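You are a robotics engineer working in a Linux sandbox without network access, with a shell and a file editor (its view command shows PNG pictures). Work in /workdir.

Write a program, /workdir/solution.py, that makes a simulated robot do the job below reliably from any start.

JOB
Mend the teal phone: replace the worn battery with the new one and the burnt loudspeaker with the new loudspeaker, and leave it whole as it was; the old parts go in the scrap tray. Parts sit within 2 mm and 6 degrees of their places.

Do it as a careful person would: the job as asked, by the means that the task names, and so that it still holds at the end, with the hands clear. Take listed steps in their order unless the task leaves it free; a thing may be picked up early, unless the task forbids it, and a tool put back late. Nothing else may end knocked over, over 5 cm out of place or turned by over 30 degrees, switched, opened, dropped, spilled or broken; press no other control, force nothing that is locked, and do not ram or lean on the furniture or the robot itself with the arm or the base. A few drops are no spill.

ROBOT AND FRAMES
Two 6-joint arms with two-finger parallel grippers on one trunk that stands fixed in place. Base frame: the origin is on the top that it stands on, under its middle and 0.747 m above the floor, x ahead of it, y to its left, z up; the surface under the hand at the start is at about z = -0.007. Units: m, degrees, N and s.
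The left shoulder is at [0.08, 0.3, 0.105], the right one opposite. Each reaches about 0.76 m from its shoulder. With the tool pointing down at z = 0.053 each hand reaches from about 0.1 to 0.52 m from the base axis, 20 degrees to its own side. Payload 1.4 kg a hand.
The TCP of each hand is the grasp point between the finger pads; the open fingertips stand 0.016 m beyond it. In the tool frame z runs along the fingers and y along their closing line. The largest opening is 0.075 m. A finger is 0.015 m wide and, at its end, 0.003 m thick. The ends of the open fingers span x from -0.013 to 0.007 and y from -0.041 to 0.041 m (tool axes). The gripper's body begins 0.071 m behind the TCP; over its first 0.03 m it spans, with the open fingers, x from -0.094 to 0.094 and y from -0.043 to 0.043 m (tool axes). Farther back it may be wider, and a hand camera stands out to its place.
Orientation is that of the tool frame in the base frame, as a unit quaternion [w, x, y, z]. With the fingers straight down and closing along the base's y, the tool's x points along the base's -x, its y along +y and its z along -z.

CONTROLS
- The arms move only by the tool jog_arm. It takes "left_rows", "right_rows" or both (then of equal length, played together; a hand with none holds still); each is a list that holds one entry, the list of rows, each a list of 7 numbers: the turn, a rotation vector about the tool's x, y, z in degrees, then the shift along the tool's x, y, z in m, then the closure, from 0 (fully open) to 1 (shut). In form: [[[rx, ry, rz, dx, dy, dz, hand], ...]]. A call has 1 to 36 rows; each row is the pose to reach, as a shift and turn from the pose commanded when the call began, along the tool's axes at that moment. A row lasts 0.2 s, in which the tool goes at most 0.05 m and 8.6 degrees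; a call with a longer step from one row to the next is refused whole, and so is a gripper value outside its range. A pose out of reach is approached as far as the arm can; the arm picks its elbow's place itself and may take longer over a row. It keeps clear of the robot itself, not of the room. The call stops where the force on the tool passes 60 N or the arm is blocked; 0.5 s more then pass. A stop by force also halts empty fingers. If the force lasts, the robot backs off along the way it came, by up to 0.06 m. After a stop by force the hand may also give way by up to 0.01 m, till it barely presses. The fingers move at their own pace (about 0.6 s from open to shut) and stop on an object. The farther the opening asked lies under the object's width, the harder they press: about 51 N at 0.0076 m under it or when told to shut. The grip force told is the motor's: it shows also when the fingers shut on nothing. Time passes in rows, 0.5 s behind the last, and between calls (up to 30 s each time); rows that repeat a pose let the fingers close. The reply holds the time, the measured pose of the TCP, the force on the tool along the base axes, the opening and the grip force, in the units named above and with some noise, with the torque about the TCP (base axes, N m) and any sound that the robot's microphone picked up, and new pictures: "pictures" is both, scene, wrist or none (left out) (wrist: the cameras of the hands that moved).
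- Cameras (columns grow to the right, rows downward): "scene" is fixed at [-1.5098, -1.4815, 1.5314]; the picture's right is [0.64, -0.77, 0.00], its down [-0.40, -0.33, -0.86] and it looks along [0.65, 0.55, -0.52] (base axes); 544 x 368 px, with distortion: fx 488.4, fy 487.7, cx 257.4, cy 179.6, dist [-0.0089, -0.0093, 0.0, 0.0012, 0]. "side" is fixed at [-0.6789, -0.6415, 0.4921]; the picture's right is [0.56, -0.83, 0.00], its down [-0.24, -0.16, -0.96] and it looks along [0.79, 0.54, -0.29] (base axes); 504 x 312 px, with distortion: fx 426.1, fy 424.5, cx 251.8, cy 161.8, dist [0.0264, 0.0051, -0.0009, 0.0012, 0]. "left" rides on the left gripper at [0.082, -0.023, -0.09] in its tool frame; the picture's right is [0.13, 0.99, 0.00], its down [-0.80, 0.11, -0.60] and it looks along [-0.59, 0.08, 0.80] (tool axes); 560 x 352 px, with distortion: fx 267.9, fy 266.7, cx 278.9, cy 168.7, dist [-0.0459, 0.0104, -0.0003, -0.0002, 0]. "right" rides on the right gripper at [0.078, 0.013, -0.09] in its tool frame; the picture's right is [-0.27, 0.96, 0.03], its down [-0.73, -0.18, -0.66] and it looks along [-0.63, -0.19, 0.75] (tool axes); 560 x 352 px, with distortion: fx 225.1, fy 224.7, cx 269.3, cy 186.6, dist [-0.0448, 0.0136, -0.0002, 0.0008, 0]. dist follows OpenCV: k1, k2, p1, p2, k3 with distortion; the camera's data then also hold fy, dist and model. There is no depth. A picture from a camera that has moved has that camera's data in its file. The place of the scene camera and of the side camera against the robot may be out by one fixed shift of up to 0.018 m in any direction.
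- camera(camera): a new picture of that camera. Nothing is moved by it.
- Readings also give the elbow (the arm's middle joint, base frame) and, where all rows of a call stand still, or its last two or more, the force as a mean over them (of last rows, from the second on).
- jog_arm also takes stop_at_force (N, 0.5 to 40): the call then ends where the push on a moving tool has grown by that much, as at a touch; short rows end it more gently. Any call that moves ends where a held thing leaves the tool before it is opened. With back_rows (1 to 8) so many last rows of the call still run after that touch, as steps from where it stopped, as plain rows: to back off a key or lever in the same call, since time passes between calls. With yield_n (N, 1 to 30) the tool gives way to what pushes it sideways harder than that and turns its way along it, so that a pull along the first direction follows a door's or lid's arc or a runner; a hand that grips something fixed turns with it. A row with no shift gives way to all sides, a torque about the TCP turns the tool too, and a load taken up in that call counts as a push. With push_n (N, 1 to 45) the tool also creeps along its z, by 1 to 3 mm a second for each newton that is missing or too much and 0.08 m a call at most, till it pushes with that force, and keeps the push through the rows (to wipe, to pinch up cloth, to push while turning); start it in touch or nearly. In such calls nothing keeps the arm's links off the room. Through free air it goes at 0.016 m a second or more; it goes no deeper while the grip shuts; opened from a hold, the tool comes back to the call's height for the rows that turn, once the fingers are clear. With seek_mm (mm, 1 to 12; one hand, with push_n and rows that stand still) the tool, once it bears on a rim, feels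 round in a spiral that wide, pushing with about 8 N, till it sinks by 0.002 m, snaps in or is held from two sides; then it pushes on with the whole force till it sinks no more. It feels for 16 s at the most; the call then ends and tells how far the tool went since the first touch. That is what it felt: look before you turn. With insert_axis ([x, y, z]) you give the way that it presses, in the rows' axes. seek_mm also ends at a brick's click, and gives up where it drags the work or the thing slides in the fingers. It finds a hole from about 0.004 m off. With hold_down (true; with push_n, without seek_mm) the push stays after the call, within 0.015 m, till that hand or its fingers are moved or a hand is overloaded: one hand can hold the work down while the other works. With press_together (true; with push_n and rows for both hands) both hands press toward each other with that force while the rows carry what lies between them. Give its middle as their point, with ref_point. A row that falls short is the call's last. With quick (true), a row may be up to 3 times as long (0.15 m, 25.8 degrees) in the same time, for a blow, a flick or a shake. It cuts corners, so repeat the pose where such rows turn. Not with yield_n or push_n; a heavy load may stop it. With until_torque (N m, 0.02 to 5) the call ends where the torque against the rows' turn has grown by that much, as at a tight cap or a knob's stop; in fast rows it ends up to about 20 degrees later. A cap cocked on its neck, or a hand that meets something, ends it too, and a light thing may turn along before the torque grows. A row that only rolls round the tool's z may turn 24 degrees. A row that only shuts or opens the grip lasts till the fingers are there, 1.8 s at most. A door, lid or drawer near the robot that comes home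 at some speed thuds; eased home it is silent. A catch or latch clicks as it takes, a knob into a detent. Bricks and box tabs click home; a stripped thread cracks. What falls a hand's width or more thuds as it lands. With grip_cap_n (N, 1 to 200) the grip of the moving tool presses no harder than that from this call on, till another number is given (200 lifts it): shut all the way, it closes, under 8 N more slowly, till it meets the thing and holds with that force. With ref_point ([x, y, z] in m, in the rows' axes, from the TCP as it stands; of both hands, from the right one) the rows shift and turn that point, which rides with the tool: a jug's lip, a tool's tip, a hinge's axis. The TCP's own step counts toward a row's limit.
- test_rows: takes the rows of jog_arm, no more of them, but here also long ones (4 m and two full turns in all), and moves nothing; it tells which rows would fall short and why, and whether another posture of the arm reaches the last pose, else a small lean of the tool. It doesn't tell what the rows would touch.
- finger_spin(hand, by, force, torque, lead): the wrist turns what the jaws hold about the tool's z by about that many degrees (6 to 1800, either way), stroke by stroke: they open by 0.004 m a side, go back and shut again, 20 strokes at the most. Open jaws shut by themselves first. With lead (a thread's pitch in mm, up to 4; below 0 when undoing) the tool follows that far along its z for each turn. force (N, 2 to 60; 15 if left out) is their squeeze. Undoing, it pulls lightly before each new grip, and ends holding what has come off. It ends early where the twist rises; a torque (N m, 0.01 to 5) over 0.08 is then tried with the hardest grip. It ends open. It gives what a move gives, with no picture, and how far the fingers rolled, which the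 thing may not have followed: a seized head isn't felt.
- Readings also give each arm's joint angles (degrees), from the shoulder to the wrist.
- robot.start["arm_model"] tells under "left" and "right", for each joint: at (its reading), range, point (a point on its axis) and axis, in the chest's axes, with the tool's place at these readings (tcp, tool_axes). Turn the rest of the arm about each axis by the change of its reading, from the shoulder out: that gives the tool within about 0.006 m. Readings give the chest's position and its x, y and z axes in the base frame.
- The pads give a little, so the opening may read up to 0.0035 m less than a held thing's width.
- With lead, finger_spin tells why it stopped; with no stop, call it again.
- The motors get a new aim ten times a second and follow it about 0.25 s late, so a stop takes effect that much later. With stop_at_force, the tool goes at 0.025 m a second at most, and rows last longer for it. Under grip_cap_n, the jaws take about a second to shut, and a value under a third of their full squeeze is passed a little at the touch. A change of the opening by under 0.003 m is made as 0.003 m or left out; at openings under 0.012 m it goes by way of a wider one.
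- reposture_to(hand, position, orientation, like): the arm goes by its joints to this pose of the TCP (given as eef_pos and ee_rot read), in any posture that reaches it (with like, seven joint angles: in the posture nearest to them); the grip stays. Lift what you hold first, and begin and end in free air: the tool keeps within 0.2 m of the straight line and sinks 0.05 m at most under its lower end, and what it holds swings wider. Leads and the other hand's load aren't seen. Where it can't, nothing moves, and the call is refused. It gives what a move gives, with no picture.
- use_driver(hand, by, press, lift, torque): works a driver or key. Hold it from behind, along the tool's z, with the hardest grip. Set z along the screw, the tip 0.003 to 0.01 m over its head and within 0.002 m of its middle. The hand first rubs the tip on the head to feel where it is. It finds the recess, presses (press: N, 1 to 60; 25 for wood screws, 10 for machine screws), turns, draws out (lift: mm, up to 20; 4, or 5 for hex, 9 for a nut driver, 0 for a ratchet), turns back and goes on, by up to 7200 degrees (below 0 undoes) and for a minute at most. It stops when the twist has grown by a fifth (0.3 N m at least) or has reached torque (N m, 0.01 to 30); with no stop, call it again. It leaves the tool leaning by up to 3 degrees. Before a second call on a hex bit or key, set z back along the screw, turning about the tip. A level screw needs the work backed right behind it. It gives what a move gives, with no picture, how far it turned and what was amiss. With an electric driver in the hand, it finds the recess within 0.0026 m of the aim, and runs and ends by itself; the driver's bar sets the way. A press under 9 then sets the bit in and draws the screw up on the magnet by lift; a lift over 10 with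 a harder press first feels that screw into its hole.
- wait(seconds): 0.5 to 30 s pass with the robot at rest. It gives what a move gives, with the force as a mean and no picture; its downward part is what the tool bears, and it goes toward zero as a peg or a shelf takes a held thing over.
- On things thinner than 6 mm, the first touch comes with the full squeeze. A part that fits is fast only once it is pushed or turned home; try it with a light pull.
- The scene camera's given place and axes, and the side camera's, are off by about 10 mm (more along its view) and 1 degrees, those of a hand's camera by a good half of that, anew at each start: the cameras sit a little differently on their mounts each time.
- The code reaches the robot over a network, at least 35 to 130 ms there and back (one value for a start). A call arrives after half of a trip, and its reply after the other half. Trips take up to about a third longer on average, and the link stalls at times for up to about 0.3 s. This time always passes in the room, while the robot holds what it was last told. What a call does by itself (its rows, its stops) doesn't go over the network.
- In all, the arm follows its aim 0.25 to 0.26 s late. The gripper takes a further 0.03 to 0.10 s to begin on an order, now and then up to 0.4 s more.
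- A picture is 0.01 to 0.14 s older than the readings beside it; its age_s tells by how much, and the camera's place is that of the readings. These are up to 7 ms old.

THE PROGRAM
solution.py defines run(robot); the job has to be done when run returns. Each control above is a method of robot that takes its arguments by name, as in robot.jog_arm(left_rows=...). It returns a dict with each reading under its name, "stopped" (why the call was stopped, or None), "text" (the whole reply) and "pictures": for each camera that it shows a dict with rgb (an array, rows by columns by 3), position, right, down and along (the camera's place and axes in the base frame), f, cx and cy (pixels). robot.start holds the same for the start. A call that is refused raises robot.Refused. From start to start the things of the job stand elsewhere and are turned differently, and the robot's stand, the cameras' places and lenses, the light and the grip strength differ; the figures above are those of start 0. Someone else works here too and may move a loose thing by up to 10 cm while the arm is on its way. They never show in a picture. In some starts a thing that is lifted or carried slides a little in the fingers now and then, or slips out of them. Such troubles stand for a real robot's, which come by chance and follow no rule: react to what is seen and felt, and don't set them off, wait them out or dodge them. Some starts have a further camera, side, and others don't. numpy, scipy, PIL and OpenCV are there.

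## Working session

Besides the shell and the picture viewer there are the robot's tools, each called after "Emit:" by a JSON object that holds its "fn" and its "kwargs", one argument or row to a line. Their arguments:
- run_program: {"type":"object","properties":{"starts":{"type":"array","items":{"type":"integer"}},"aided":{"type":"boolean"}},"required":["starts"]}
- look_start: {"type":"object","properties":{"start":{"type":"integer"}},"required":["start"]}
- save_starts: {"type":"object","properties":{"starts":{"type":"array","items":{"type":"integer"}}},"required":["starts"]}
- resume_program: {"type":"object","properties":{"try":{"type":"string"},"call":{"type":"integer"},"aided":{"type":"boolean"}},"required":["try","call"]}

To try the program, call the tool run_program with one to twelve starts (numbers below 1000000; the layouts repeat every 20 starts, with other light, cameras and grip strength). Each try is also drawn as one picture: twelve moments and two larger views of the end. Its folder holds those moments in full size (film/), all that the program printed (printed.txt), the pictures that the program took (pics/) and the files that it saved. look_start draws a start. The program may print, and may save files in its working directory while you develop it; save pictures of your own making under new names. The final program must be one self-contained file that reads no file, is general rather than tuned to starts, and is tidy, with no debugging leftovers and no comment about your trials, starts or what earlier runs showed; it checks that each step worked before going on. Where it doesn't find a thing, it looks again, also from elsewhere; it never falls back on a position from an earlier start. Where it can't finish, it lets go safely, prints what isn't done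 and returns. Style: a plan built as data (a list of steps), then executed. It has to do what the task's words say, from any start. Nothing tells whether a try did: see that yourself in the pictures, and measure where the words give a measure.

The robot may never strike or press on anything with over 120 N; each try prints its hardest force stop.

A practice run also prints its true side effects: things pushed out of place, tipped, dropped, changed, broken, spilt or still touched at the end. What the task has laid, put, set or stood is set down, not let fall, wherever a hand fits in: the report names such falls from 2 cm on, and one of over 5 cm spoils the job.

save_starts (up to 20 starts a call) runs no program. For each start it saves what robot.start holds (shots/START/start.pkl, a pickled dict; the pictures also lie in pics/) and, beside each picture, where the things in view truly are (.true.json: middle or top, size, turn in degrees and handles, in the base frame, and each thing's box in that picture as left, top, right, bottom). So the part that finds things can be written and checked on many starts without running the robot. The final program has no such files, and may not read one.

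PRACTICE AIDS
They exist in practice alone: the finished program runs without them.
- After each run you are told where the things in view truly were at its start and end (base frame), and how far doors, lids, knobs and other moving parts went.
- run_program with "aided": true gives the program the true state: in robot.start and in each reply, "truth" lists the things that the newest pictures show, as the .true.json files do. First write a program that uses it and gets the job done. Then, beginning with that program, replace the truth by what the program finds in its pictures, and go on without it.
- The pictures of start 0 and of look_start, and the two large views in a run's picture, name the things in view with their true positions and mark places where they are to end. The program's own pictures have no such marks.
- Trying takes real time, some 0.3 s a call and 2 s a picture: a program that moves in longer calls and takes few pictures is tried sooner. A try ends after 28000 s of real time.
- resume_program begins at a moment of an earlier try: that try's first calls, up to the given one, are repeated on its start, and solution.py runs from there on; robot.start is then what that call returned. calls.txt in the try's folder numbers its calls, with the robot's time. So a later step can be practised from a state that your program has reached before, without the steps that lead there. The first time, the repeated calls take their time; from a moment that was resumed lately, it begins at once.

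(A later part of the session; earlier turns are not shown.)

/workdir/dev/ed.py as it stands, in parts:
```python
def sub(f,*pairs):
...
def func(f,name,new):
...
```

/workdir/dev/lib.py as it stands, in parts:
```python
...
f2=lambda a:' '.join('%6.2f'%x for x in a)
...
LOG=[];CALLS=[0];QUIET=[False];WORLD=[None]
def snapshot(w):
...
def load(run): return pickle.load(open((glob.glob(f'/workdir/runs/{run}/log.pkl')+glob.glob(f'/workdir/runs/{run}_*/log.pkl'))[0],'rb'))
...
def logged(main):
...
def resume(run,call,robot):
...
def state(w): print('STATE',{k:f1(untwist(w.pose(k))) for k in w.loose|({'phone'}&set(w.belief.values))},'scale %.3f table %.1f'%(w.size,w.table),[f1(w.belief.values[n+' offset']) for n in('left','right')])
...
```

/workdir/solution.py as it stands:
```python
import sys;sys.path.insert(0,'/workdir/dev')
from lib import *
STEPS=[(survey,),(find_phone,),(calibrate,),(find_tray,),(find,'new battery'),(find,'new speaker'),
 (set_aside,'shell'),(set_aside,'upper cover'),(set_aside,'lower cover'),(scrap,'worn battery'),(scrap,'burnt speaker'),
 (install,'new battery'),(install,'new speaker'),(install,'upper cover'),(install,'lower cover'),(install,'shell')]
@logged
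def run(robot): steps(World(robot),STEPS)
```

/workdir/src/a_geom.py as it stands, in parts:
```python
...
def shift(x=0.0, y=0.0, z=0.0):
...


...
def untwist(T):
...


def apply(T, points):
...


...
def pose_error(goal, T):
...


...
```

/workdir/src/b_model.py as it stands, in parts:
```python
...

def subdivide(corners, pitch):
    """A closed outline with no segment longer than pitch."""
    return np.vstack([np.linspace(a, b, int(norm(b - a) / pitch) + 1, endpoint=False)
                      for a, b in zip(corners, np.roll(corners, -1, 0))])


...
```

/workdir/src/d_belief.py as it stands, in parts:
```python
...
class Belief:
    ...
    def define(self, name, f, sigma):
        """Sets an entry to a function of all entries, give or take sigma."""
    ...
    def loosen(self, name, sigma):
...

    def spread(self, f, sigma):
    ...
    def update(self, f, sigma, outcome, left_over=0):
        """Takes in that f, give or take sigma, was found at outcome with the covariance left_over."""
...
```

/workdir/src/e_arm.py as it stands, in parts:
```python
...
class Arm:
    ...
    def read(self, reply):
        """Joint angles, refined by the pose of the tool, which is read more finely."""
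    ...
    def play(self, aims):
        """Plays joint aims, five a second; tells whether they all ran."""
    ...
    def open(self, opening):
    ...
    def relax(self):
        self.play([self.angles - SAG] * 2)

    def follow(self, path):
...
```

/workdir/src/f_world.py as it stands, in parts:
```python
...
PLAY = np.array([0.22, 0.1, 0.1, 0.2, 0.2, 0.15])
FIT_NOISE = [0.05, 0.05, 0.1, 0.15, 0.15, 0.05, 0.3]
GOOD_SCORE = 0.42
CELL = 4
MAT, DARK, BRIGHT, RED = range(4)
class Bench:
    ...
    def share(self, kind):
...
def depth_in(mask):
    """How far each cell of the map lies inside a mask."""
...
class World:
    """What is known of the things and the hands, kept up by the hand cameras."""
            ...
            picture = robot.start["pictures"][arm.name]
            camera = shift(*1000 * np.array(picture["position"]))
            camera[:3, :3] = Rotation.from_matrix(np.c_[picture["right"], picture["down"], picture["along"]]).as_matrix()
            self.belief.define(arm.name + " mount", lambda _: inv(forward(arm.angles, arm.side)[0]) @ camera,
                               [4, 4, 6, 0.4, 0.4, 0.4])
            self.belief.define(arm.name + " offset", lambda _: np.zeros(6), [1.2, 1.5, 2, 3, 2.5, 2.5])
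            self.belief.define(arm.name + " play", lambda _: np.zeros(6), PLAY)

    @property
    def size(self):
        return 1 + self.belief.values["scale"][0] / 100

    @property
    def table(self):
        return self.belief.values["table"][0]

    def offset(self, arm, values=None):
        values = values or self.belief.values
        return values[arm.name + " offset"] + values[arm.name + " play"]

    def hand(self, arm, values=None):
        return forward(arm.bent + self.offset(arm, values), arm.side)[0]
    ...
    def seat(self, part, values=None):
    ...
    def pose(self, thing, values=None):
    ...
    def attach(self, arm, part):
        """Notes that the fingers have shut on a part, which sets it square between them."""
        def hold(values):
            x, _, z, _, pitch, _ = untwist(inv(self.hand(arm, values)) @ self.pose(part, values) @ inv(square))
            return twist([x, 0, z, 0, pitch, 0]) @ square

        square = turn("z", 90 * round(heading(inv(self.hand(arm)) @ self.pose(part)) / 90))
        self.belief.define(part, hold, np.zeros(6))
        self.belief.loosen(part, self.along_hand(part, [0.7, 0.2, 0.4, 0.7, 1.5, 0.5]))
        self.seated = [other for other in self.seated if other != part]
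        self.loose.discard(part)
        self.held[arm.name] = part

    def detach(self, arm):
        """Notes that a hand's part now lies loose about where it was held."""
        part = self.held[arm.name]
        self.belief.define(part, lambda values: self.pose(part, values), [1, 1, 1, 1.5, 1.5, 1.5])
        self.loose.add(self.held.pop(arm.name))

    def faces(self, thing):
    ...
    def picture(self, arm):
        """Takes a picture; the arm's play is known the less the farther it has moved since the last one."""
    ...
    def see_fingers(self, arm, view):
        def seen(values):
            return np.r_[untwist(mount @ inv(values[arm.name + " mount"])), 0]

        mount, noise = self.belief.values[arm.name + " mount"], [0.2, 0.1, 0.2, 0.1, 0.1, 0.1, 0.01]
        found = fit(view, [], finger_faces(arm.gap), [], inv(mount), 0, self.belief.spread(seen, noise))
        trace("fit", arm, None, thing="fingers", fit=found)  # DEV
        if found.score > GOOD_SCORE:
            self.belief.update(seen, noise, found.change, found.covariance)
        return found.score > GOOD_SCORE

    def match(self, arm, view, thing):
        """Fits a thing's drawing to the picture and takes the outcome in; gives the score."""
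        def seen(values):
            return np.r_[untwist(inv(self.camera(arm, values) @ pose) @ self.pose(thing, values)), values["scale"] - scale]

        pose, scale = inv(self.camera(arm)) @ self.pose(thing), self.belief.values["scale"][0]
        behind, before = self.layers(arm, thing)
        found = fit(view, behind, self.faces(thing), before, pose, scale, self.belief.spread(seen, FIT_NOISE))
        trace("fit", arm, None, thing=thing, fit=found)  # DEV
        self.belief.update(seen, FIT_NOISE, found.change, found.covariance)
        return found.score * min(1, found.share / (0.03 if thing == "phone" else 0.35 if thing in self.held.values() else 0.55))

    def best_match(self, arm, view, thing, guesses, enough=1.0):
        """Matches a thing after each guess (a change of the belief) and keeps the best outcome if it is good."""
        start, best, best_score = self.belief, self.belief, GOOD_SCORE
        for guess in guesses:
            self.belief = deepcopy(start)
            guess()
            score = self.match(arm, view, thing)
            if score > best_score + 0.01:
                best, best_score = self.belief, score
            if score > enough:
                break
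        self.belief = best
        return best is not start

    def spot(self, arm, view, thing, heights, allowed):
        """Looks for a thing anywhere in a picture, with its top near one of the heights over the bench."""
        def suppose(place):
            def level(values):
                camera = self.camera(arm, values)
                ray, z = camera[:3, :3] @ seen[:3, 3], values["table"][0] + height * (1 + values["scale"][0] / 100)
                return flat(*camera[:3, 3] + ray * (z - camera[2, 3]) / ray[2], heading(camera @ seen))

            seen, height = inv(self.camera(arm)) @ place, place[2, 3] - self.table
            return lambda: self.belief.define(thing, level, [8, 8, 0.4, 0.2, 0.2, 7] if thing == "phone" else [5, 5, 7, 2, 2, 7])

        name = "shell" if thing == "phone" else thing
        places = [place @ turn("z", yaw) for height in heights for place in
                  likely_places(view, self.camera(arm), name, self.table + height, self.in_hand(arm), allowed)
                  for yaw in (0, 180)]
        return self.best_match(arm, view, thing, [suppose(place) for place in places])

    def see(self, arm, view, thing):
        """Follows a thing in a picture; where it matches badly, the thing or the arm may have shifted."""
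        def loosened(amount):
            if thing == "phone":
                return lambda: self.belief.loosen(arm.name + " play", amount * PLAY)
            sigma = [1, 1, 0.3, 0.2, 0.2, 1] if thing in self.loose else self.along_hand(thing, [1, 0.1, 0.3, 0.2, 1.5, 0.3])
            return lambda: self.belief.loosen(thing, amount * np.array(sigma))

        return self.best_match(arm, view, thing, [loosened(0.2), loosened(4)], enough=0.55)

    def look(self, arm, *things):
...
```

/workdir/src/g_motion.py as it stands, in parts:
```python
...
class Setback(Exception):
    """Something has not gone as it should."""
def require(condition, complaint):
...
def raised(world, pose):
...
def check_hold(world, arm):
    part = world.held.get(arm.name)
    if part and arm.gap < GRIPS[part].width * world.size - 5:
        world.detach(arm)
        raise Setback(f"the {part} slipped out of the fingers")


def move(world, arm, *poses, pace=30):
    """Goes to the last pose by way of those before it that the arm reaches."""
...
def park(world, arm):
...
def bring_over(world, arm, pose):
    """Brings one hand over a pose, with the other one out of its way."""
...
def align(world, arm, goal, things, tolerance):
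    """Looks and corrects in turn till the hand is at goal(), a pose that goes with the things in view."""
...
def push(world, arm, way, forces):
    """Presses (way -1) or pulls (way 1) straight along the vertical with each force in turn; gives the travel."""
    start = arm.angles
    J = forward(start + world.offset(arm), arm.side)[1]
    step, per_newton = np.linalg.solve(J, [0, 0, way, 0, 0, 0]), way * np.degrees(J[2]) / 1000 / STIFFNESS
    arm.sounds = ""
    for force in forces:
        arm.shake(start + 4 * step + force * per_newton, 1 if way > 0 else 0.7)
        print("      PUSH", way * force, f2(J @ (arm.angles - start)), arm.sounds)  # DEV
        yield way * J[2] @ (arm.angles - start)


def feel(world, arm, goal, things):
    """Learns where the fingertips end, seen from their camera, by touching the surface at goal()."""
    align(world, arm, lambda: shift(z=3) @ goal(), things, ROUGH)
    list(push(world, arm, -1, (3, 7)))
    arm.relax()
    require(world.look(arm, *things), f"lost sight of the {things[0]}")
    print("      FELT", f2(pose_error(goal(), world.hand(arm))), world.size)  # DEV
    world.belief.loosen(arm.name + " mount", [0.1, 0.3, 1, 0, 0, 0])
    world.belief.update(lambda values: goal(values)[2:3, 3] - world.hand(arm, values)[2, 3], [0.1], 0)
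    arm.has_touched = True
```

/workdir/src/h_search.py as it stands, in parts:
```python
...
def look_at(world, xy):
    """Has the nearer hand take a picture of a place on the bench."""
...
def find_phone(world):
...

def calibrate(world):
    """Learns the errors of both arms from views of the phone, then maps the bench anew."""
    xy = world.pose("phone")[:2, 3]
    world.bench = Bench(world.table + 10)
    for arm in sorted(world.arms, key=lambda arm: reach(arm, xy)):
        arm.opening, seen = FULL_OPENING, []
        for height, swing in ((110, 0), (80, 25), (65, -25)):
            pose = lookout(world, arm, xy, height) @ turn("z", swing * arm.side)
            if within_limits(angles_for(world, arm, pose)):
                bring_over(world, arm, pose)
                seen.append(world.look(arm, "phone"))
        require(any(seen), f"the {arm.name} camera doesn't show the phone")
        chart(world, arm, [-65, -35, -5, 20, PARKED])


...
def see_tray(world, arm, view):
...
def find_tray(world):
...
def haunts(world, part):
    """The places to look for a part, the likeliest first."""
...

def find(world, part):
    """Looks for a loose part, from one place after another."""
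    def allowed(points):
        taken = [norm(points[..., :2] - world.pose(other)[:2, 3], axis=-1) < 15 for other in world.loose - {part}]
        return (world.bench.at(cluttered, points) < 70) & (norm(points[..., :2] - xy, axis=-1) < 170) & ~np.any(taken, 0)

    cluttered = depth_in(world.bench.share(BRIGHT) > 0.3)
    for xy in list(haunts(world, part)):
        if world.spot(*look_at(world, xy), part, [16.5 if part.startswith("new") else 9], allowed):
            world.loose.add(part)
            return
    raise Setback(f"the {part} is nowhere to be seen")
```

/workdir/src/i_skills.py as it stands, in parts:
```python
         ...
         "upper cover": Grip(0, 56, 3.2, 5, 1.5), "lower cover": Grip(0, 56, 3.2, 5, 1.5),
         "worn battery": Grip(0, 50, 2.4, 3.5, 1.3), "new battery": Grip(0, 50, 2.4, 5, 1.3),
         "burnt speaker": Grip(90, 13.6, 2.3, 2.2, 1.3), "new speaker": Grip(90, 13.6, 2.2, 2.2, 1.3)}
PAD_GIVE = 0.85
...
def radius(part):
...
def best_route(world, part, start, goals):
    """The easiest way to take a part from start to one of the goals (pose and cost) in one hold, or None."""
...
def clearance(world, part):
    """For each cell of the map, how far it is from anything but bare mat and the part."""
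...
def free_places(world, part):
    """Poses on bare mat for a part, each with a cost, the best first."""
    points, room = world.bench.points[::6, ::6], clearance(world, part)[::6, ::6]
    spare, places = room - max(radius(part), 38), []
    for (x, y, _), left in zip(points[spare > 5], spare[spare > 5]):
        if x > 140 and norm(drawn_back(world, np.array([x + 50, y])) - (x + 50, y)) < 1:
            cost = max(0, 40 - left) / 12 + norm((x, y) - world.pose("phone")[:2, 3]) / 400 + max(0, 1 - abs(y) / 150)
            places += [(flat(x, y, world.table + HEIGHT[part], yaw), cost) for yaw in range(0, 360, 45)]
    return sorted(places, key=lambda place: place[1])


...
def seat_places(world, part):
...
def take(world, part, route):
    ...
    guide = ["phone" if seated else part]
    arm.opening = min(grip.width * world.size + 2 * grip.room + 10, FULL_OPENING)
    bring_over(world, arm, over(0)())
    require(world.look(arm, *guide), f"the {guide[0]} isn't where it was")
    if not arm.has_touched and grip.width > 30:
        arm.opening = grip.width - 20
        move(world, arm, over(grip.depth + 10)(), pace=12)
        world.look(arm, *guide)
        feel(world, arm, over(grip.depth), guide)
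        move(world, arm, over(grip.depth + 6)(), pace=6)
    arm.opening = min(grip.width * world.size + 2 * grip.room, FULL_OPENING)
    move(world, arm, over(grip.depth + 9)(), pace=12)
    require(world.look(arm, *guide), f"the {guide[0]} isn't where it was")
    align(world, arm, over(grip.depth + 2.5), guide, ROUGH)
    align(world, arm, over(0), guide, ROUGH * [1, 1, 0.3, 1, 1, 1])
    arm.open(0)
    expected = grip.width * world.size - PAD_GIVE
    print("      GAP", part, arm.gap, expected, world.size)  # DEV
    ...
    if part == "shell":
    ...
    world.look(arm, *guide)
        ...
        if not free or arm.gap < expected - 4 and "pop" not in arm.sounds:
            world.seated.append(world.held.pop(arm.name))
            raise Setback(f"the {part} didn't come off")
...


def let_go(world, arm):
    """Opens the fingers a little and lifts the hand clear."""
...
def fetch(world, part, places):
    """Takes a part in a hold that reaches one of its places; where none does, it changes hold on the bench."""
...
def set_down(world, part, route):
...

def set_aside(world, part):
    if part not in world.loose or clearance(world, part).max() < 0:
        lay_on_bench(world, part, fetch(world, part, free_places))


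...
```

View /workdir/pics/m.png

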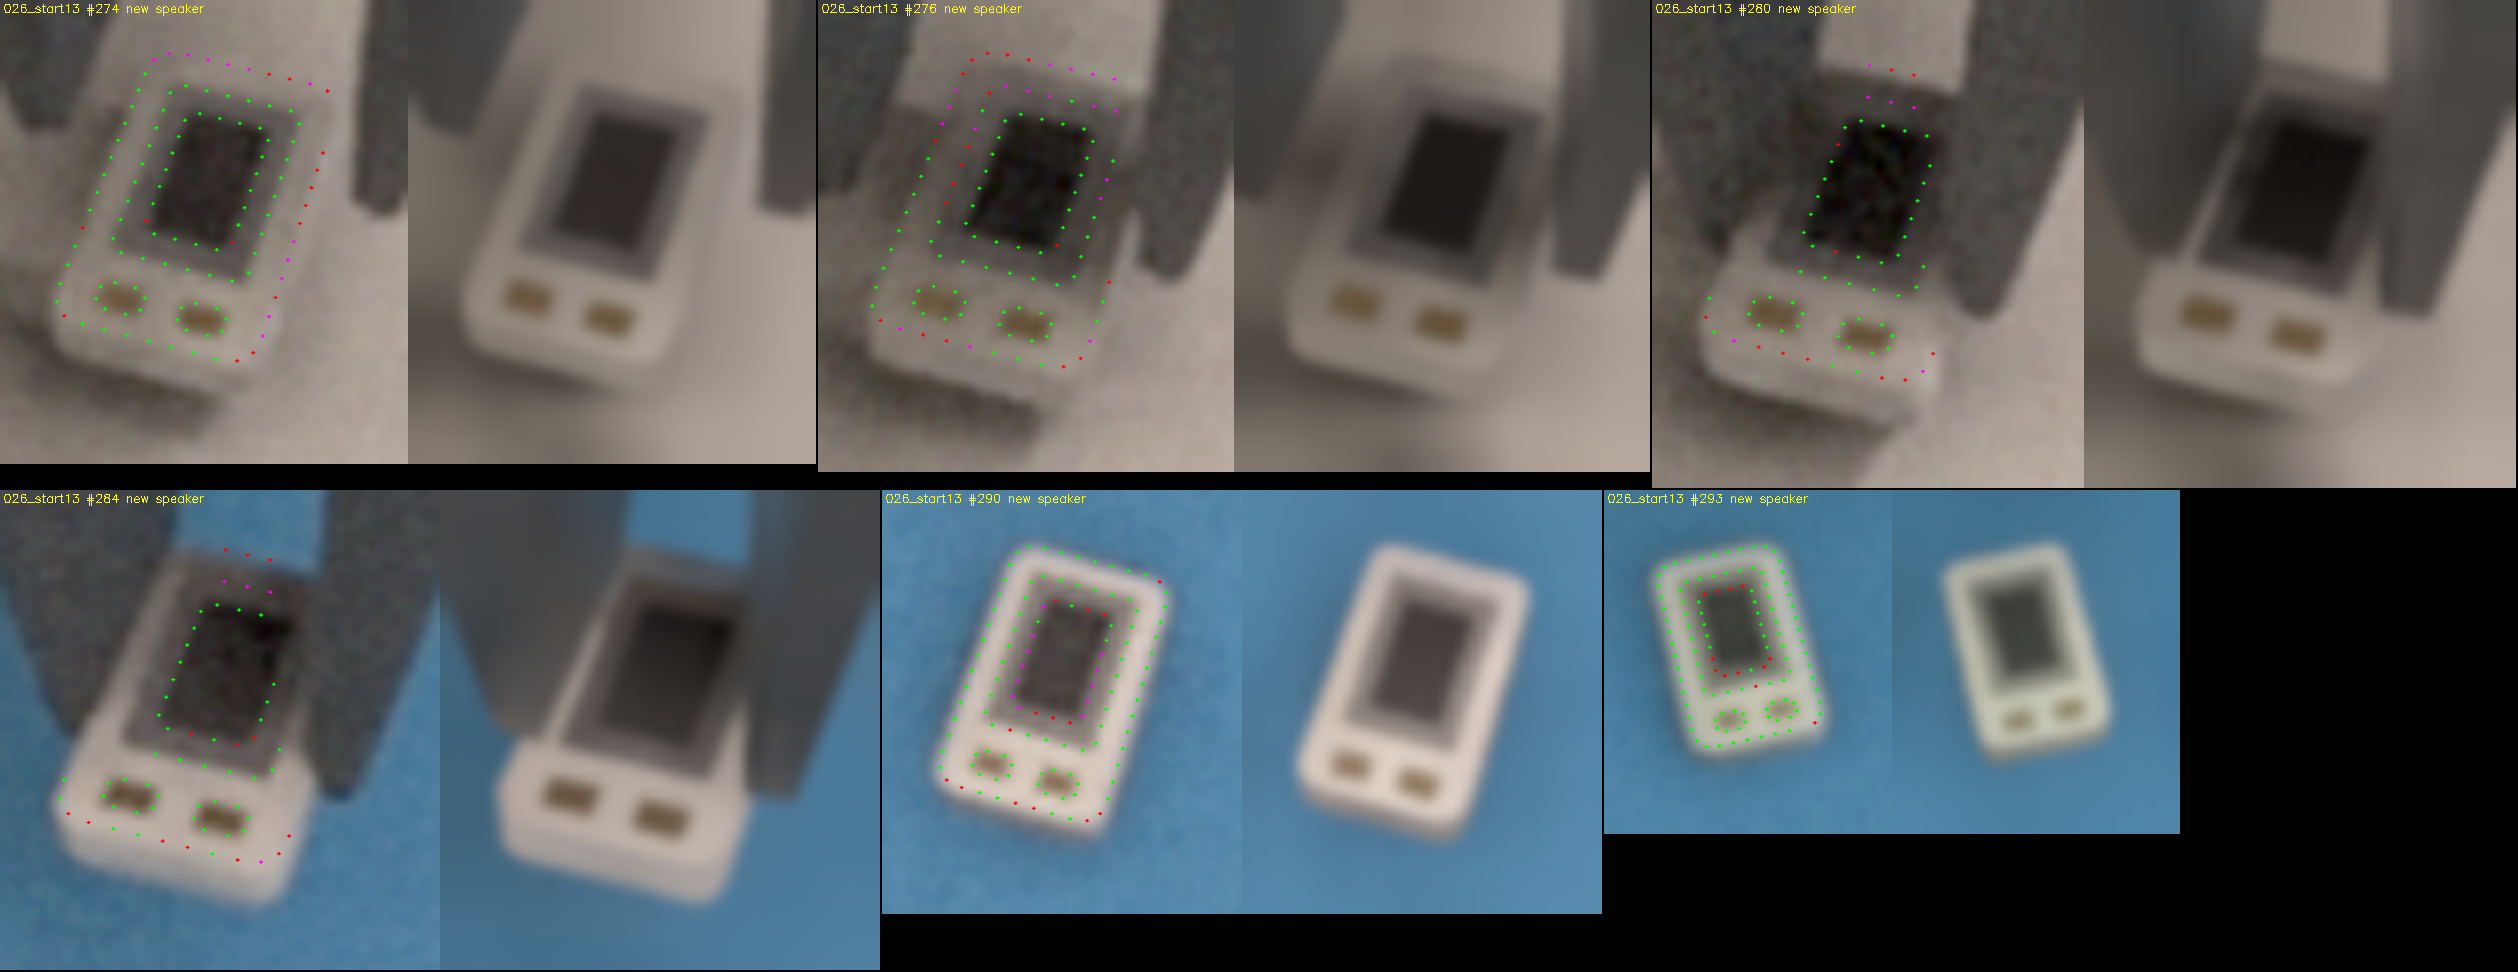

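```bash
cd /workdir && for r in 026_start0 026_start13; do grep -E "STEP (se|sc|in)|heard|GAP" runs/$r/trace.txt | sed -E 's/ p .*\| gap/ gap/; s/cpu.*//' | cut -c1-60 | tr '\n' ';' | sed 's/  */ /g'; echo; done; cd dev; python3 -c "
from lib import *
L=load('026_start0')
e=[e for e in L if e['kind']=='picture'][30];print({k:v for k,v in e['o'].items() if k!='pictures'})
"; cat x1.py
```

```text
STEP set_aside ['shell'] call 59 ; GAP shell 60.8 60.64283186565363 0.9974506385345278; #87 play l n9 t142 gap 60.8 {'heard': 'pop'};STEP set_aside ['upper cover'] call 97 ; GAP upper cover 55.199999999999996 54.983322254616404 ; #119 play l n9 t193 gap 55.2 {'heard': 'pop'};STEP set_aside ['lower cover'] call 129 ; GAP lower cover 55.199999999999996 54.98619783428238 0; #144 play l n9 t230 gap 55.2 {'heard': 'pop'};STEP scrap ['worn battery'] call 154 ; GAP worn battery 48.800000000000004 48.99691095624003 ; #183 play r n9 t292 gap 48.8 {'heard': 'pop'};STEP scrap ['burnt speaker'] call 195 ; #205 play r n3 t324 gap 12.4 {'heard': 'pop'}; GAP burnt speaker 12.4 12.704201359867318 0.9966324529;STEP install ['new battery'] call 219 ; GAP new battery 48.800000000000004 48.98101731891259 0; GAP new battery 48.800000000000004 48.97425683518542 0; #287 play l n9 t458 gap 48.8 {'heard': 'snap'};STEP install ['new speaker'] call 293 ; GAP new speaker 12.4 12.695006320178681 0.995956347071; #363 play l n9 t578 gap 12.4 {'heard': 'snap'};STEP install ['upper cover'] call 369 ; GAP upper cover 55.199999999999996 54.914478167223116 ; #429 play l n9 t677 gap 55.2 {'heard': 'snap'};STEP install ['lower cover'] call 435 ;
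STEP set_aside ['shell'] call 59 ; GAP shell 58.4 57.927645349749014 0.9534086836942257; #87 play r n9 t145 gap 58.4 {'heard': 'pop'};STEP set_aside ['upper cover'] call 97 ; GAP upper cover 53.1 52.62608000287205 0.9549300000512; #113 play r n9 t188 gap 53.1 {'heard': 'pop'};STEP set_aside ['lower cover'] call 123 ; GAP lower cover 53.1 52.65019807034245 0.9553606798275; #137 play r n9 t224 gap 53.1 {'heard': 'pop'};STEP scrap ['worn battery'] call 147 ; GAP worn battery 47.0 46.91321634594475 0.955264326918; #165 play r n9 t268 gap 47.0 {'heard': 'pop'};STEP scrap ['burnt speaker'] call 175 ; GAP burnt speaker 12.0 12.133100551837979 0.9546397464; #198 play r n9 t320 gap 12.0 {'heard': 'pop'};STEP install ['new battery'] call 208 ; GAP new battery 47.0 47.03873422623268 0.9577746845246; #264 play l n9 t420 gap 47.0 {'heard': 'snap'};STEP install ['new speaker'] call 270 ; GAP new speaker 12.0 12.170528056890362 0.957391768888; GAP new speaker 12.0 12.167630248656259 0.957178694754; #354 play r n9 t559 gap 12.0 {'heard': 'snap'}; #356 play r n2 t560 gap 12.0 {'heard': 'pop'};STEP install ['upper cover'] call 360 ; GAP upper cover 53.3 52.74129840803542 0.9569874715720;
{'stopped': None, 'text': 'taken', 'taken': ''}
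import sys;sys.path.insert(0,'/workdir/dev')
from lib import *
def pull(w,a,mode):
    start=a.angles;J=forward(start+w.offset(a),a.side)[1];a.sounds=''
    step,pn,pitch=np.linalg.solve(J,[0,0,1,0,0,0]),np.degrees(J[2])/1000/STIFFNESS,J[3:].T@w.hand(a)[:3,1]/STIFFNESS
    fx=np.degrees(J[:3].T@w.hand(a)[:3,0])/1000/STIFFNESS
    for F in range(0,31,2):
        if mode=='shake': a.shake(start+4*step+F*pn,1)
        if mode=='plain': a.play([start-SAG+4*step+F*pn])
        if mode=='cart': a.play([start-SAG+(4+2*F)*step])
        if mode=='rock': a.play([start-SAG+4*step+F*pn+k*.5*pitch for k in(1,1,-1,-1,0)])
        if mode=='side': a.play([start-SAG+4*step+F*pn+k*3*fx for k in(1,1,-1,-1,0)])
        d=J@(a.angles-start)
        if a.sounds: print('RES pull',mode,F,f1(d),a.sounds);a.sounds=''
        if d[2]>7: break
    print('RES end',mode,F,f1(d))
def seat(w,a,part,off=(0,0,0)):
    over=lambda h:(lambda:shift(z=h)@w.seat(part)@flat(off[0],off[1],0,off[2])@inv(w.belief.values[part]))
    T=['phone',part];p=GRIPS[part].proud;rel=lambda:f2(untwist(inv(w.seat(part))@w.pose(part)))
    move(w,a,over(p+7)(),pace=8);w.look(a,*T);align(w,a,over(p+5),T,ROUGH);align(w,a,over(p+1.5),T,EXACT);print('RES before',rel())
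    Fs=(1,4,8,12,16,20,25,30)
    for F,t in zip(Fs,push(w,a,-1,Fs)):
        w.look(a,*T);print('RES at',F,rel(),a.sounds,f1(a.force))
        if a.sounds: break
    a.relax();w.look(a,*T);print('RES home',rel());return a.sounds
@logged
def run(robot):
    w=resume('023_start0',82,robot);a=w.arms[0];w.attach(a,'shell')
    for mode in('shake','rock','side','cart','plain'):
        pull(w,a,mode);seat(w,a,'shell')
```

```bash
cd /workdir/dev && cat > /tmp/e.py <<'E'
import sys;sys.path.insert(0,'/workdir/dev')
from ed import *
sub('e',"        self.play([self.angles - SAG] * 2)\n","        self.play(np.linspace(self.aim, self.angles - SAG, 4)[1:])\n",
"""    @property
    def bent(self):""","""    @property
    def heard_snap(self):
        return self.sounds.rfind("snap") > self.sounds.rfind("pop")

    @property
    def bent(self):""")
sub('f',"FIT_NOISE = [0.05, 0.05, 0.1, 0.15, 0.15, 0.05, 0.3]\nGOOD_SCORE = 0.42\n","FAIR_SCORE, GOOD_SCORE, SURE_SCORE = 0.3, 0.42, 0.58\n",
"""    def detach(self, arm):
        \"\"\"Notes that a hand's part now lies loose about where it was held.\"\"\"
        part = self.held[arm.name]
        self.belief.define(part, lambda values: self.pose(part, values), [1, 1, 1, 1.5, 1.5, 1.5])
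        self.loose.add(self.held.pop(arm.name))
""","""    def detach(self, part):
        \"\"\"Notes that a part now lies loose about where it was held or seated.\"\"\"
        self.belief.define(part, lambda values: self.pose(part, values), [1, 1, 1, 1.5, 1.5, 1.5])
        self.forget(part)
        self.loose.add(part)

    def fasten(self, part):
        self.forget(part)
        self.seated.append(part)

    def forget(self, part):
        self.seated = [other for other in self.seated if other != part]
        self.held = {name: other for name, other in self.held.items() if other != part}
        self.loose.discard(part)
""",
"""        self.seated = [other for other in self.seated if other != part]
        self.loose.discard(part)
        self.held[arm.name] = part
""","""        self.forget(part)
        self.held[arm.name] = part
""",
"""        found = fit(view, behind, self.faces(thing), before, pose, scale, self.belief.spread(seen, FIT_NOISE))
""","""        noise = np.r_[0.05, 0.05, 0.1, np.array([12, 12, 4, 25]) / radius("frame" if thing == "phone" else thing)]
        found = fit(view, behind, self.faces(thing), before, pose, scale, self.belief.spread(seen, noise))
""","update(seen, FIT_NOISE,","update(seen, noise,",
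'name = "shell" if thing == "phone" else thing','name = thing if thing != "phone" else "shell" if "shell" in self.seated else "frame"',
"return self.best_match(arm, view, thing, [suppose(place) for place in places])","return self.best_match(arm, view, thing, [suppose(place) for place in places], GOOD_SCORE, 1, 0)",
"        return self.best_match(arm, view, thing, [loosened(0.2), loosened(4)], enough=0.55)\n",
"""        least = GOOD_SCORE if thing in self.loose else FAIR_SCORE
        return self.best_match(arm, view, thing, [loosened(0.2), loosened(4)], least, SURE_SCORE, 0.06)
""")
func('f','best_match','''    def best_match(self, arm, view, thing, guesses, least, enough, margin):
        """Matches a thing after each guess (a change of the belief) and keeps the best outcome; gives its score or 0."""
        start, best, best_score = self.belief, self.belief, 0
        for guess in guesses:
            self.belief = deepcopy(start)
            guess()
            score = self.match(arm, view, thing)
            if score > max(least, best_score + margin):
                best, best_score = self.belief, score
            if score > enough:
                break
        self.belief = best
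        return best_score
''')
func('i','radius','')
sub('b',"def subdivide(","""def radius(name):
    return np.hypot(*SLABS[name][MAIN[name]][2:4]) / 2


def subdivide(""")
sub('g',"        world.detach(arm)\n","        world.detach(part)\n",'    arm.sounds = ""\n','')
func('g','feel','''def feel(world, arm, goal, things):
    """Touches down where the hand should meet something at goal(), and looks how far off that is."""
    align(world, arm, lambda: shift(z=3) @ goal(), things, ROUGH)
    list(push(world, arm, -1, (2, 6)))
    arm.relax()
    require(world.look(arm, *things), f"lost sight of the {things[0]}")
    print("      FELT", things, f2(pose_error(goal(), world.hand(arm))), world.size)  # DEV


def note_contact(world, arm, goal, sigma):
    world.belief.update(lambda values: goal(values)[2:3, 3] - world.hand(arm, values)[2, 3], [sigma], 0)
''')
sub('i','"new speaker": Grip(90, 13.6, 2.2, 2.2, 1.3)','"new speaker": Grip(90, 13.3, 2, 2.2, 1.2)','Grip(90, 13.6, 2.3, 2.2, 1.3)','Grip(90, 13.3, 2.3, 2.2, 1.2)',
'"worn battery": Grip(0, 50, 2.4, 3.5, 1.3), "new battery": Grip(0, 50, 2.4, 5, 1.3)','"worn battery": Grip(0, 49.65, 2.4, 3.5, 1.3), "new battery": Grip(0, 49.65, 2.4, 5, 1.3)',
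"""        feel(world, arm, over(grip.depth), guide)
""","""        feel(world, arm, over(grip.depth), guide)
        world.belief.loosen(arm.name + " mount", [0.1, 0.3, 1, 0, 0, 0])
        note_contact(world, arm, over(grip.depth), 0.1)
        arm.has_touched = True
""",
"""    align(world, arm, over(0), guide, ROUGH * [1, 1, 0.3, 1, 1, 1])
    arm.open(0)
""","""    if grip.width < 30 and not seated:
        feel(world, arm, over(grip.depth - HEIGHT[part]), guide)
        note_contact(world, arm, over(grip.depth - HEIGHT[part]), 0.15)
    align(world, arm, over(0), guide, ROUGH * [1, 1, 0.3, 1, 1, 1])
    arm.sounds = ""
    arm.open(0)
""",
"world.seated.append(world.held.pop(arm.name))","world.fasten(part)",
"        world.detach(arm)\n","        world.detach(part)\n",
"    if part not in world.loose or clearance(world, part).max() < 0:\n",
"    if part not in world.loose or world.bench.at(clearance(world, part), world.pose(part)[:3, 3]) < radius(part):\n",
"        if x > 140 and","        if x > 160 and")
func('i','install','''def misfit(world, part):
    """How far the ends of a part are from where they belong, seen from above."""
    x, y, _, _, _, yaw = untwist(inv(world.seat(part)) @ world.pose(part))
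    return np.hypot(x, y) + abs(np.radians(yaw)) * radius(part)


def set_in(world, part):
    """Sets a part on its seat, presses it with the fingers still on it and lets go; tells whether it snapped in."""
    def over(height):
        return lambda values=None: shift(z=height) @ world.seat(part, values) @ inv((values or world.belief.values)[part])

    arm, proud, things = fetch(world, part, seat_places).arm, GRIPS[part].proud, ["phone", part]
    bring_over(world, arm, over(0)())
    require(world.look(arm, *things), f"lost sight of the phone or the {part}")
    arm.sounds = ""
    for allowance in (0.8, 0.9, 1, 1.2, np.inf):
        align(world, arm, over(proud + 5), things, ROUGH)
        align(world, arm, over(proud + 1.5), things, EXACT)
        print("      BEFORE", f2(untwist(inv(world.seat(part)) @ world.pose(part))))  # DEV
        list(push(world, arm, -1, (1, 4)))
        if arm.heard_snap:
            break
        require(world.look(arm, *things), f"lost sight of the phone or the {part}")
        print("      TOUCH", f2(untwist(inv(world.seat(part)) @ world.pose(part))))  # DEV
        note_contact(world, arm, over(proud), 0.3)
        print("      RESTS", f2(untwist(inv(world.seat(part)) @ world.pose(part))), misfit(world, part))  # DEV
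        if misfit(world, part) < allowance:
            any(arm.heard_snap for _ in push(world, arm, -1, range(8, 37, 4)))
            break
    let_go(world, arm)
    world.look(arm, *things)
    print("      LEFT", part, arm.sounds, f2(untwist(inv(world.seat(part)) @ world.pose(part))))  # DEV
    return arm.heard_snap


def press_home(world, part):
    """Presses with the fingertips on a part that lies on its seat; tells whether it snapped in."""
    def over(height):
        return lambda: shift(z=height + grip.depth) @ world.pose(part) @ hold

    grip, (arm, hold, _) = GRIPS[part], best_route(world, part, world.seat(part), seat_places(world, part))
    arm.opening, arm.sounds = max(grip.width - 25, 3), ""
    bring_over(world, arm, over(0)())
    align(world, arm, over(4), ["phone"], ROUGH)
    any(arm.heard_snap for _ in push(world, arm, -1, range(4, 49, 4)))
    let_go(world, arm)
    world.look(arm, "phone", part)
    print("      PRESSED", part, arm.sounds, f2(untwist(inv(world.seat(part)) @ world.pose(part))))  # DEV
    return arm.heard_snap


def install(world, part):
    require(set_in(world, part) or misfit(world, part) < 2 and press_home(world, part), f"the {part} doesn't snap in")
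    world.fasten(part)
''')
func('i','scrap','''def in_tray(world, part):
    return part in world.loose and all(abs(apply(inv(world.tray), world.pose(part)[:3, 3])) < (80, 60, 25))


def scrap(world, part):
    for _ in range(4):
        if in_tray(world, part):
            return
        route = fetch(world, part, tray_places)
        bring_over(world, route.arm, shift(z=70) @ route.goal @ route.hold)
        if not see_tray(world, route.arm, world.picture(route.arm)):
            find_tray(world)
        route = fetch(world, part, tray_places)
        if abs(pose_error(route.goal, world.pose(part))[[0, 1, 5]]).max() < 12:
            set_down(world, part, route)
    require(in_tray(world, part), f"the {part} isn't in the scrap tray")
''')
func('h','find','''def find(world, part):
    """Looks for a loose part, from one place after another."""
    def allowed(points):
        taken = [norm(points[..., :2] - world.pose(twin)[:2, 3], axis=-1) < 15 for twin in twins]
        return (world.bench.at(cluttered, points) < 70) & (norm(points[..., :2] - xy, axis=-1) < 170) & ~np.any(taken, 0)

    twins = [other for other in [*world.loose, *world.seated] if other != part and radius(other) == radius(part)]
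    cluttered = depth_in(world.bench.share(BRIGHT) > 0.3)
    for xy in list(haunts(world, part)):
        on_phone = part in world.loose and norm(xy - world.pose("phone")[:2, 3]) < 120
        if world.spot(*look_at(world, xy), part, [13 if part.startswith("new") else 9] + [41] * int(on_phone), allowed):
            world.loose.add(part)
            return
    raise Setback(f"the {part} is nowhere to be seen")
''')
open('/workdir/src/j_plan.py','w').write('''

# -------------------------------------------------------------------------------------------- plan

PLAN = [
    (survey,),
    (find_phone,),
    (calibrate,),
    (find_tray,),
    (find, "new battery"),
    (find, "new speaker"),
    (set_aside, "shell"),
    (set_aside, "upper cover"),
    (set_aside, "lower cover"),
    (scrap, "worn battery"),
    (install, "new battery"),
    (scrap, "burnt speaker"),
    (install, "new speaker"),
    (install, "lower cover"),
    (install, "upper cover"),
    (install, "shell"),
    (check_phone,),
]
ATTEMPTS = 7


def recover(world, part=None):
    """After a setback: lifts the hands and finds out where the phone and the step's part are."""
    for arm in world.arms:
        held = world.held.get(arm.name)
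        if not held:
            let_go(world, arm)
            continue
        arm.relax()
        move(world, arm, raised(world, world.hand(arm)), pace=8)
        if not world.look(arm, held):
            put_down(world, held)
    if part:
        if part in world.seated and any("pop" in arm.sounds for arm in world.arms):
            world.detach(part)
        check_phone(world)
        if part in world.loose:
            find(world, part)


def carry_out(world, step, *arguments):
    for arm in world.arms:
        arm.sounds = ""
    for attempt in range(ATTEMPTS):
        try:
            mark(world, step, arguments)  # DEV
            if attempt:
                recover(world, *arguments)
            step(world, *arguments)
            state(world)  # DEV
            return True
        except (Setback, world.robot.Refused) as trouble:
            print("Setback:", trouble)
    return False


def withdraw(world):
    """Lays down what is still held and takes the hands clear."""
    for part in list(world.held.values()):
        put_down(world, part)
    for arm in world.arms:
        let_go(world, arm)
        park(world, arm)


def run(robot):
    world, to_do = World(robot), list(PLAN)
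    world, to_do = resumed(world, to_do)  # DEV
    while to_do and carry_out(world, *to_do[0]):
        to_do.pop(0)
    carry_out(world, withdraw)
    for step, *arguments in to_do:
        print("Not done:", step.__name__.replace("_", " "), *arguments)
    if not to_do:
        print("The phone is mended.")
''')
sub('h',"def calibrate(world):",'''def check_phone(world):
    if not world.see(*look_at(world, world.pose("phone")[:2, 3]), "phone"):
        find_phone(world)


def calibrate(world):''')
sub('i',"def set_aside(",'''def put_down(world, part):
    """Frees the hand of a part, whether it can be seen or not."""
    route = best_route(world, part, None, free_places(world, part))
    require(route, f"there is no room for the {part}")
    bring_over(world, route.arm, route.goal @ route.hold)
    set_down(world, part, route)


def set_aside(''')
E
python3 /tmp/e.py; cat >> lib.py <<'E'
RESUME=[None]
def mark(w,f,a):
    WORLD[0]=w;print('STEP',f.__name__,list(a),'call',CALLS[0],'cpu %.0f'%time.process_time());LOG.append(dict(kind='step',call=CALLS[0],world=snapshot(w),step=(f.__name__,*a)))
def resumed(w,todo):
    if not RESUME[0]: return w,todo
    run,call=RESUME[0];e=[e for e in load(run) if e['call']<=call and e['kind']=='step'][-1];w=resume(run,call,w.robot)
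    return w,todo[[(f.__name__,*a) for f,*a in todo].index(e['step']):]
E
cat > build.py <<'E'
import sys,glob
if sys.argv[1]=='final':
    s=''.join(open(f).read().rstrip('\n').lstrip('\n')+'\n\n\n' for f in sorted(glob.glob('/workdir/src/[a-z]_*.py')))
    s=''.join(l for l in s.splitlines(True) if '# DEV' not in l).rstrip('\n')+'\n'
else:
    s="import sys;sys.path.insert(0,'/workdir/dev')\nimport lib\nrun=lib.logged(lib.run)\n"
    if len(sys.argv)>2: s+="lib.RESUME[0]=(%r,%d)\n"%(sys.argv[2],int(sys.argv[3]))
open('/workdir/solution.py','w').write(s)
E
python3 build.py final; python3 -m pyflakes ../solution.py 2>&1 | head; python3 build.py dev; cat s4.py; ls /workdir/pics | head -40
```

```text
python3.13: No module named pyflakes
from lib import *
QUIET[0]=True;out=[]
for run in sys.argv[2:]:
    for e,w,a,v in shots(run):
        if not 26<=e['call']<=36: continue
        n='new battery' if e['call']<=30 else 'new speaker'
        w.belief.define('phone',lambda _:flat(0,-900,30,0),[1]*6)
        ok=w.spot(a,v,n,[16.5],lambda p:1)
        if not ok: print(run,e['call'],'none');continue
        T={t['name']:t for t in e['o']['truth']}['battery' if n=='new battery' else 'loudspeaker']
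        A=inv(w.camera(a))@w.pose(n);dy=(heading(w.pose(n))-T['yaw']+90)%360-180
        if abs(dy)>10: print(run,e['call'],'yaw',dy);continue
        out.append((run,e['call'],n,A,w.size,e['o']['pictures']['left'],w.in_hand(a)))
pickle.dump(out,open(sys.argv[1],'wb'))
m.png
m2.png
```

```bash
cd /workdir/dev && cat > /tmp/e.py <<'E'
import sys;sys.path.insert(0,'/workdir/dev')
from ed import *
sub('j','''    (install, "new battery"),
    (scrap, "burnt speaker"),
''','''    (scrap, "burnt speaker"),
    (install, "new battery"),
''')
E
python3 /tmp/e.py; python3 - <<'E'
import json,glob,cv2,numpy as np
ims=[]
for f in sorted(glob.glob('/workdir/shots/*/pics/*side.true.json')):
    T=json.load(open(f));T=T if isinstance(T,list) else T.get('things',T)
    for t in T:
        if t['name']=='leaflet':
            l,tp,r,b=map(int,t['box']);im=cv2.imread(f.replace('.true.json','.png'))[max(tp,0):b,max(l,0):r]
            ims.append((im.mean(),cv2.resize(im,(520,400),interpolation=cv2.INTER_CUBIC)))
ims.sort(key=lambda x:-x[0]);cv2.imwrite('/workdir/pics/m.png',np.hstack([i for _,i in ims[:3]]))
E
```

```text
(no output)
```

View /workdir/pics/m.png

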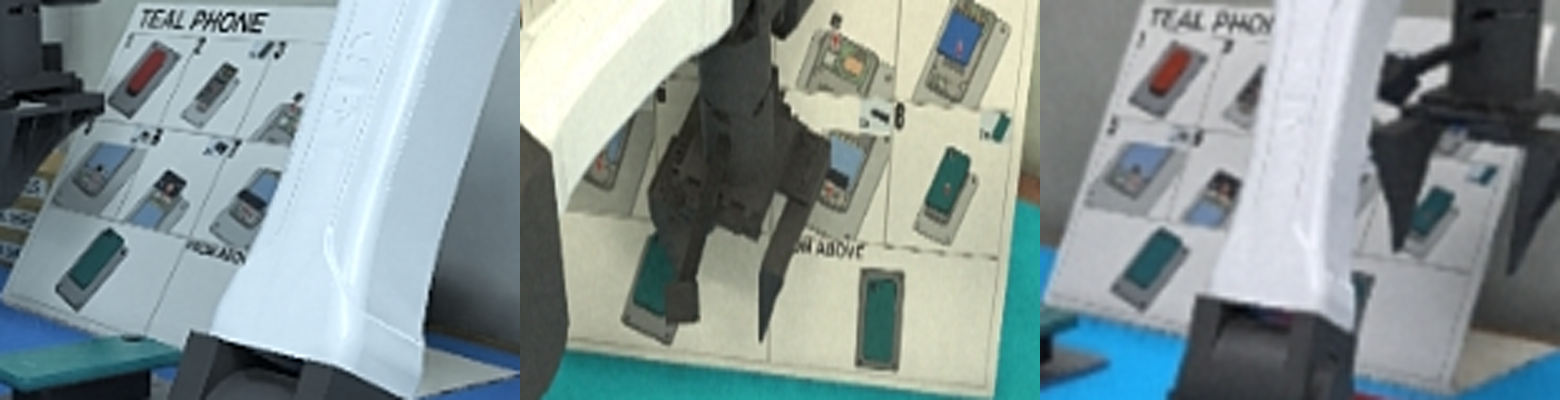

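Emit:
{"fn": "run_program", "kwargs": {
  "starts": [0,1,13,3]
}}

```text
start 0: the program ran to its end; ended at 746 s after 469 calls; force stops 0; side effects: none; picture: runs/027_start0/film.png
truly, at the start (base frame, m): phone frame middle [0.35, 0.038, 0.026], turned -100.0 degrees; battery middle [0.287, 0.245, 0.007], turned 127.0 degrees; back shell middle [0.35, 0.038, 0.029], turned -100.0 degrees; scrap top [0.313, -0.282, -0.003], turned -97.0 degrees; scrap tray middle [0.313, -0.282, 0.006], turned -97.0 degrees; parts rest middle [0.295, 0.216, -0.001], turned -71.0 degrees; air duster can middle [0.584, -0.496, 0.083], turned -68.0 degrees; leaflet middle [0.602, -0.088, 0.116], turned -100.0 degrees; shell carton middle [0.723, 0.417, 0.077], turned -111.0 degrees; shell carton middle [0.728, 0.421, 0.044], turned -106.0 degrees; shell carton middle [0.732, 0.424, 0.01], turned -113.0 degrees
truly, at the end (base frame, m): phone frame middle [0.35, 0.038, 0.026], turned -100.0 degrees; battery middle [0.343, 0.04, 0.029], turned -101.0 degrees; back shell middle [0.35, 0.038, 0.029], turned -101.0 degrees; worn battery middle [0.312, -0.254, -0.001], turned -92.0 degrees; burnt loudspeaker middle [0.305, -0.316, -0.001], turned 178.0 degrees; scrap top [0.314, -0.282, -0.003], turned -97.0 degrees; scrap tray middle [0.314, -0.282, 0.006], turned -97.0 degrees; parts rest middle [0.295, 0.216, -0.001], turned -71.0 degrees; air duster can middle [0.584, -0.496, 0.083], turned -68.0 degrees

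start 1: the program ran to its end; ended at 722 s after 465 calls; force stops 0; side effects: none; picture: runs/027_start1/film.png
truly, at the start (base frame, m): phone frame middle [0.359, -0.029, 0.033], turned -87.0 degrees; battery middle [0.454, 0.221, 0.013], turned -79.0 degrees; loudspeaker middle [0.461, 0.158, 0.013], turned -87.0 degrees; back shell middle [0.359, -0.029, 0.036], turned -87.0 degrees; scrap top [0.387, -0.347, 0.002], turned -80.0 degrees; scrap tray middle [0.387, -0.347, 0.01], turned -80.0 degrees; parts rest middle [0.455, 0.193, 0.005], turned -82.0 degrees; leaflet middle [0.584, -0.111, 0.125], turned -90.0 degrees; shell carton middle [0.574, 0.495, 0.081], turned -86.0 degrees; shell carton middle [0.577, 0.5, 0.048], turned -81.0 degrees; shell carton middle [0.579, 0.505, 0.015], turned -88.0 degrees; air duster can middle [0.653, -0.549, 0.085], turned -44.0 degrees
truly, at the end (base frame, m): phone frame middle [0.359, -0.029, 0.033], turned -87.0 degrees; battery middle [0.352, -0.029, 0.035], turned -87.0 degrees; loudspeaker middle [0.305, -0.044, 0.035], turned -87.0 degrees; back shell middle [0.359, -0.029, 0.036], turned -87.0 degrees; worn battery middle [0.38, -0.32, 0.004], turned -123.0 degrees; burnt loudspeaker middle [0.394, -0.382, 0.004], turned -153.0 degrees; scrap top [0.387, -0.347, 0.002], turned -80.0 degrees; scrap tray middle [0.387, -0.347, 0.01], turned -80.0 degrees; parts rest middle [0.455, 0.193, 0.005], turned -82.0 degrees; shell carton middle [0.574, 0.495, 0.081], turned -86.0 degrees; shell carton middle [0.577, 0.5, 0.048], turned -81.0 degrees; shell carton middle [0.579, 0.505, 0.015], turned -88.0 degrees

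start 13: the program ran to its end; ended at 759 s after 465 calls; force stops 0; side effects: none; picture: runs/027_start13/film.png
truly, at the start (base frame, m): phone frame middle [0.343, -0.093, 0.028], turned -94.0 degrees; battery middle [0.333, 0.131, 0.011], turned -74.0 degrees; loudspeaker middle [0.338, 0.073, 0.011], turned 106.0 degrees; back shell middle [0.343, -0.093, 0.031], turned -94.0 degrees; scrap top [0.324, -0.414, 0.0], turned -95.0 degrees; scrap tray middle [0.324, -0.414, 0.009], turned -95.0 degrees; parts rest middle [0.337, 0.108, 0.002], turned -79.0 degrees; shell carton middle [0.631, 0.373, 0.083], turned -75.0 degrees; shell carton middle [0.633, 0.379, 0.048], turned -70.0 degrees; shell carton middle [0.634, 0.385, 0.014], turned -77.0 degrees; leaflet middle [0.547, -0.023, 0.126], turned -95.0 degrees; air duster can middle [0.586, -0.589, 0.082], turned -44.0 degrees
truly, at the end (base frame, m): phone frame middle [0.343, -0.093, 0.028], turned -94.0 degrees; camera module middle [0.396, -0.082, 0.03], turned -94.0 degrees; battery middle [0.337, -0.093, 0.031], turned -95.0 degrees; loudspeaker middle [0.292, -0.101, 0.031], turned -94.0 degrees; back shell middle [0.343, -0.093, 0.031], turned -94.0 degrees; worn battery middle [0.322, -0.385, 0.002], turned -90.0 degrees; burnt loudspeaker middle [0.322, -0.449, 0.002], turned -179.0 degrees; scrap top [0.324, -0.414, 0.0], turned -95.0 degrees; scrap tray middle [0.324, -0.414, 0.009], turned -95.0 degrees; parts rest middle [0.337, 0.108, 0.002], turned -79.0 degrees; air duster can middle [0.586, -0.589, 0.082], turned -44.0 degrees

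start 3: the program ran to its end; ended at 447 s after 271 calls; force stops 0; side effects: none; picture: runs/027_start3/film.png
truly, at the start (base frame, m): phone frame middle [0.269, 0.062, 0.025], turned -98.0 degrees; battery middle [0.188, 0.252, 0.007], turned -91.0 degrees; loudspeaker middle [0.209, 0.196, 0.007], turned -67.0 degrees; back shell middle [0.269, 0.062, 0.028], turned -98.0 degrees; scrap top [0.258, -0.229, -0.004], turned -95.0 degrees; scrap tray middle [0.258, -0.229, 0.005], turned -95.0 degrees; air duster can middle [0.536, -0.464, 0.077], turned -148.0 degrees; parts rest middle [0.194, 0.229, -0.002], turned -65.0 degrees; leaflet middle [0.527, 0.066, 0.118], turned -103.0 degrees; shell carton middle [0.598, 0.526, 0.083], turned -109.0 degrees; shell carton middle [0.603, 0.53, 0.047], turned -104.0 degrees; shell carton middle [0.607, 0.533, 0.01], turned -111.0 degrees; wire spool middle [0.469, -0.713, 0.008], turned 82.0 degrees
truly, at the end (base frame, m): phone frame middle [0.269, 0.062, 0.025], turned -98.0 degrees; camera module middle [0.323, 0.071, 0.027], turned -98.0 degrees; battery middle [0.188, 0.252, 0.007], turned -91.0 degrees; loudspeaker middle [0.209, 0.196, 0.007], turned -67.0 degrees; large board cover middle [0.239, 0.507, -0.005], turned -45.0 degrees; narrow bottom cover middle [0.173, -0.064, -0.005], turned 135.0 degrees; back shell middle [0.311, 0.388, -0.004], turned -90.0 degrees; burnt loudspeaker middle [0.258, -0.266, -0.002], turned 179.0 degrees; scrap top [0.258, -0.229, -0.004], turned -95.0 degrees; parts rest middle [0.194, 0.229, -0.002], turned -65.0 degrees; scrap tray middle [0.258, -0.229, 0.005], turned -95.0 degrees; air duster can middle [0.536, -0.464, 0.077], turned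 -148.0 degrees; shell carton middle [0.598, 0.526, 0.083], turned -109.0 degrees; wire spool middle [0.469, -0.713, 0.008], turned 82.0 degrees; shell carton middle [0.603, 0.53, 0.047], turned -104.0 degrees
```

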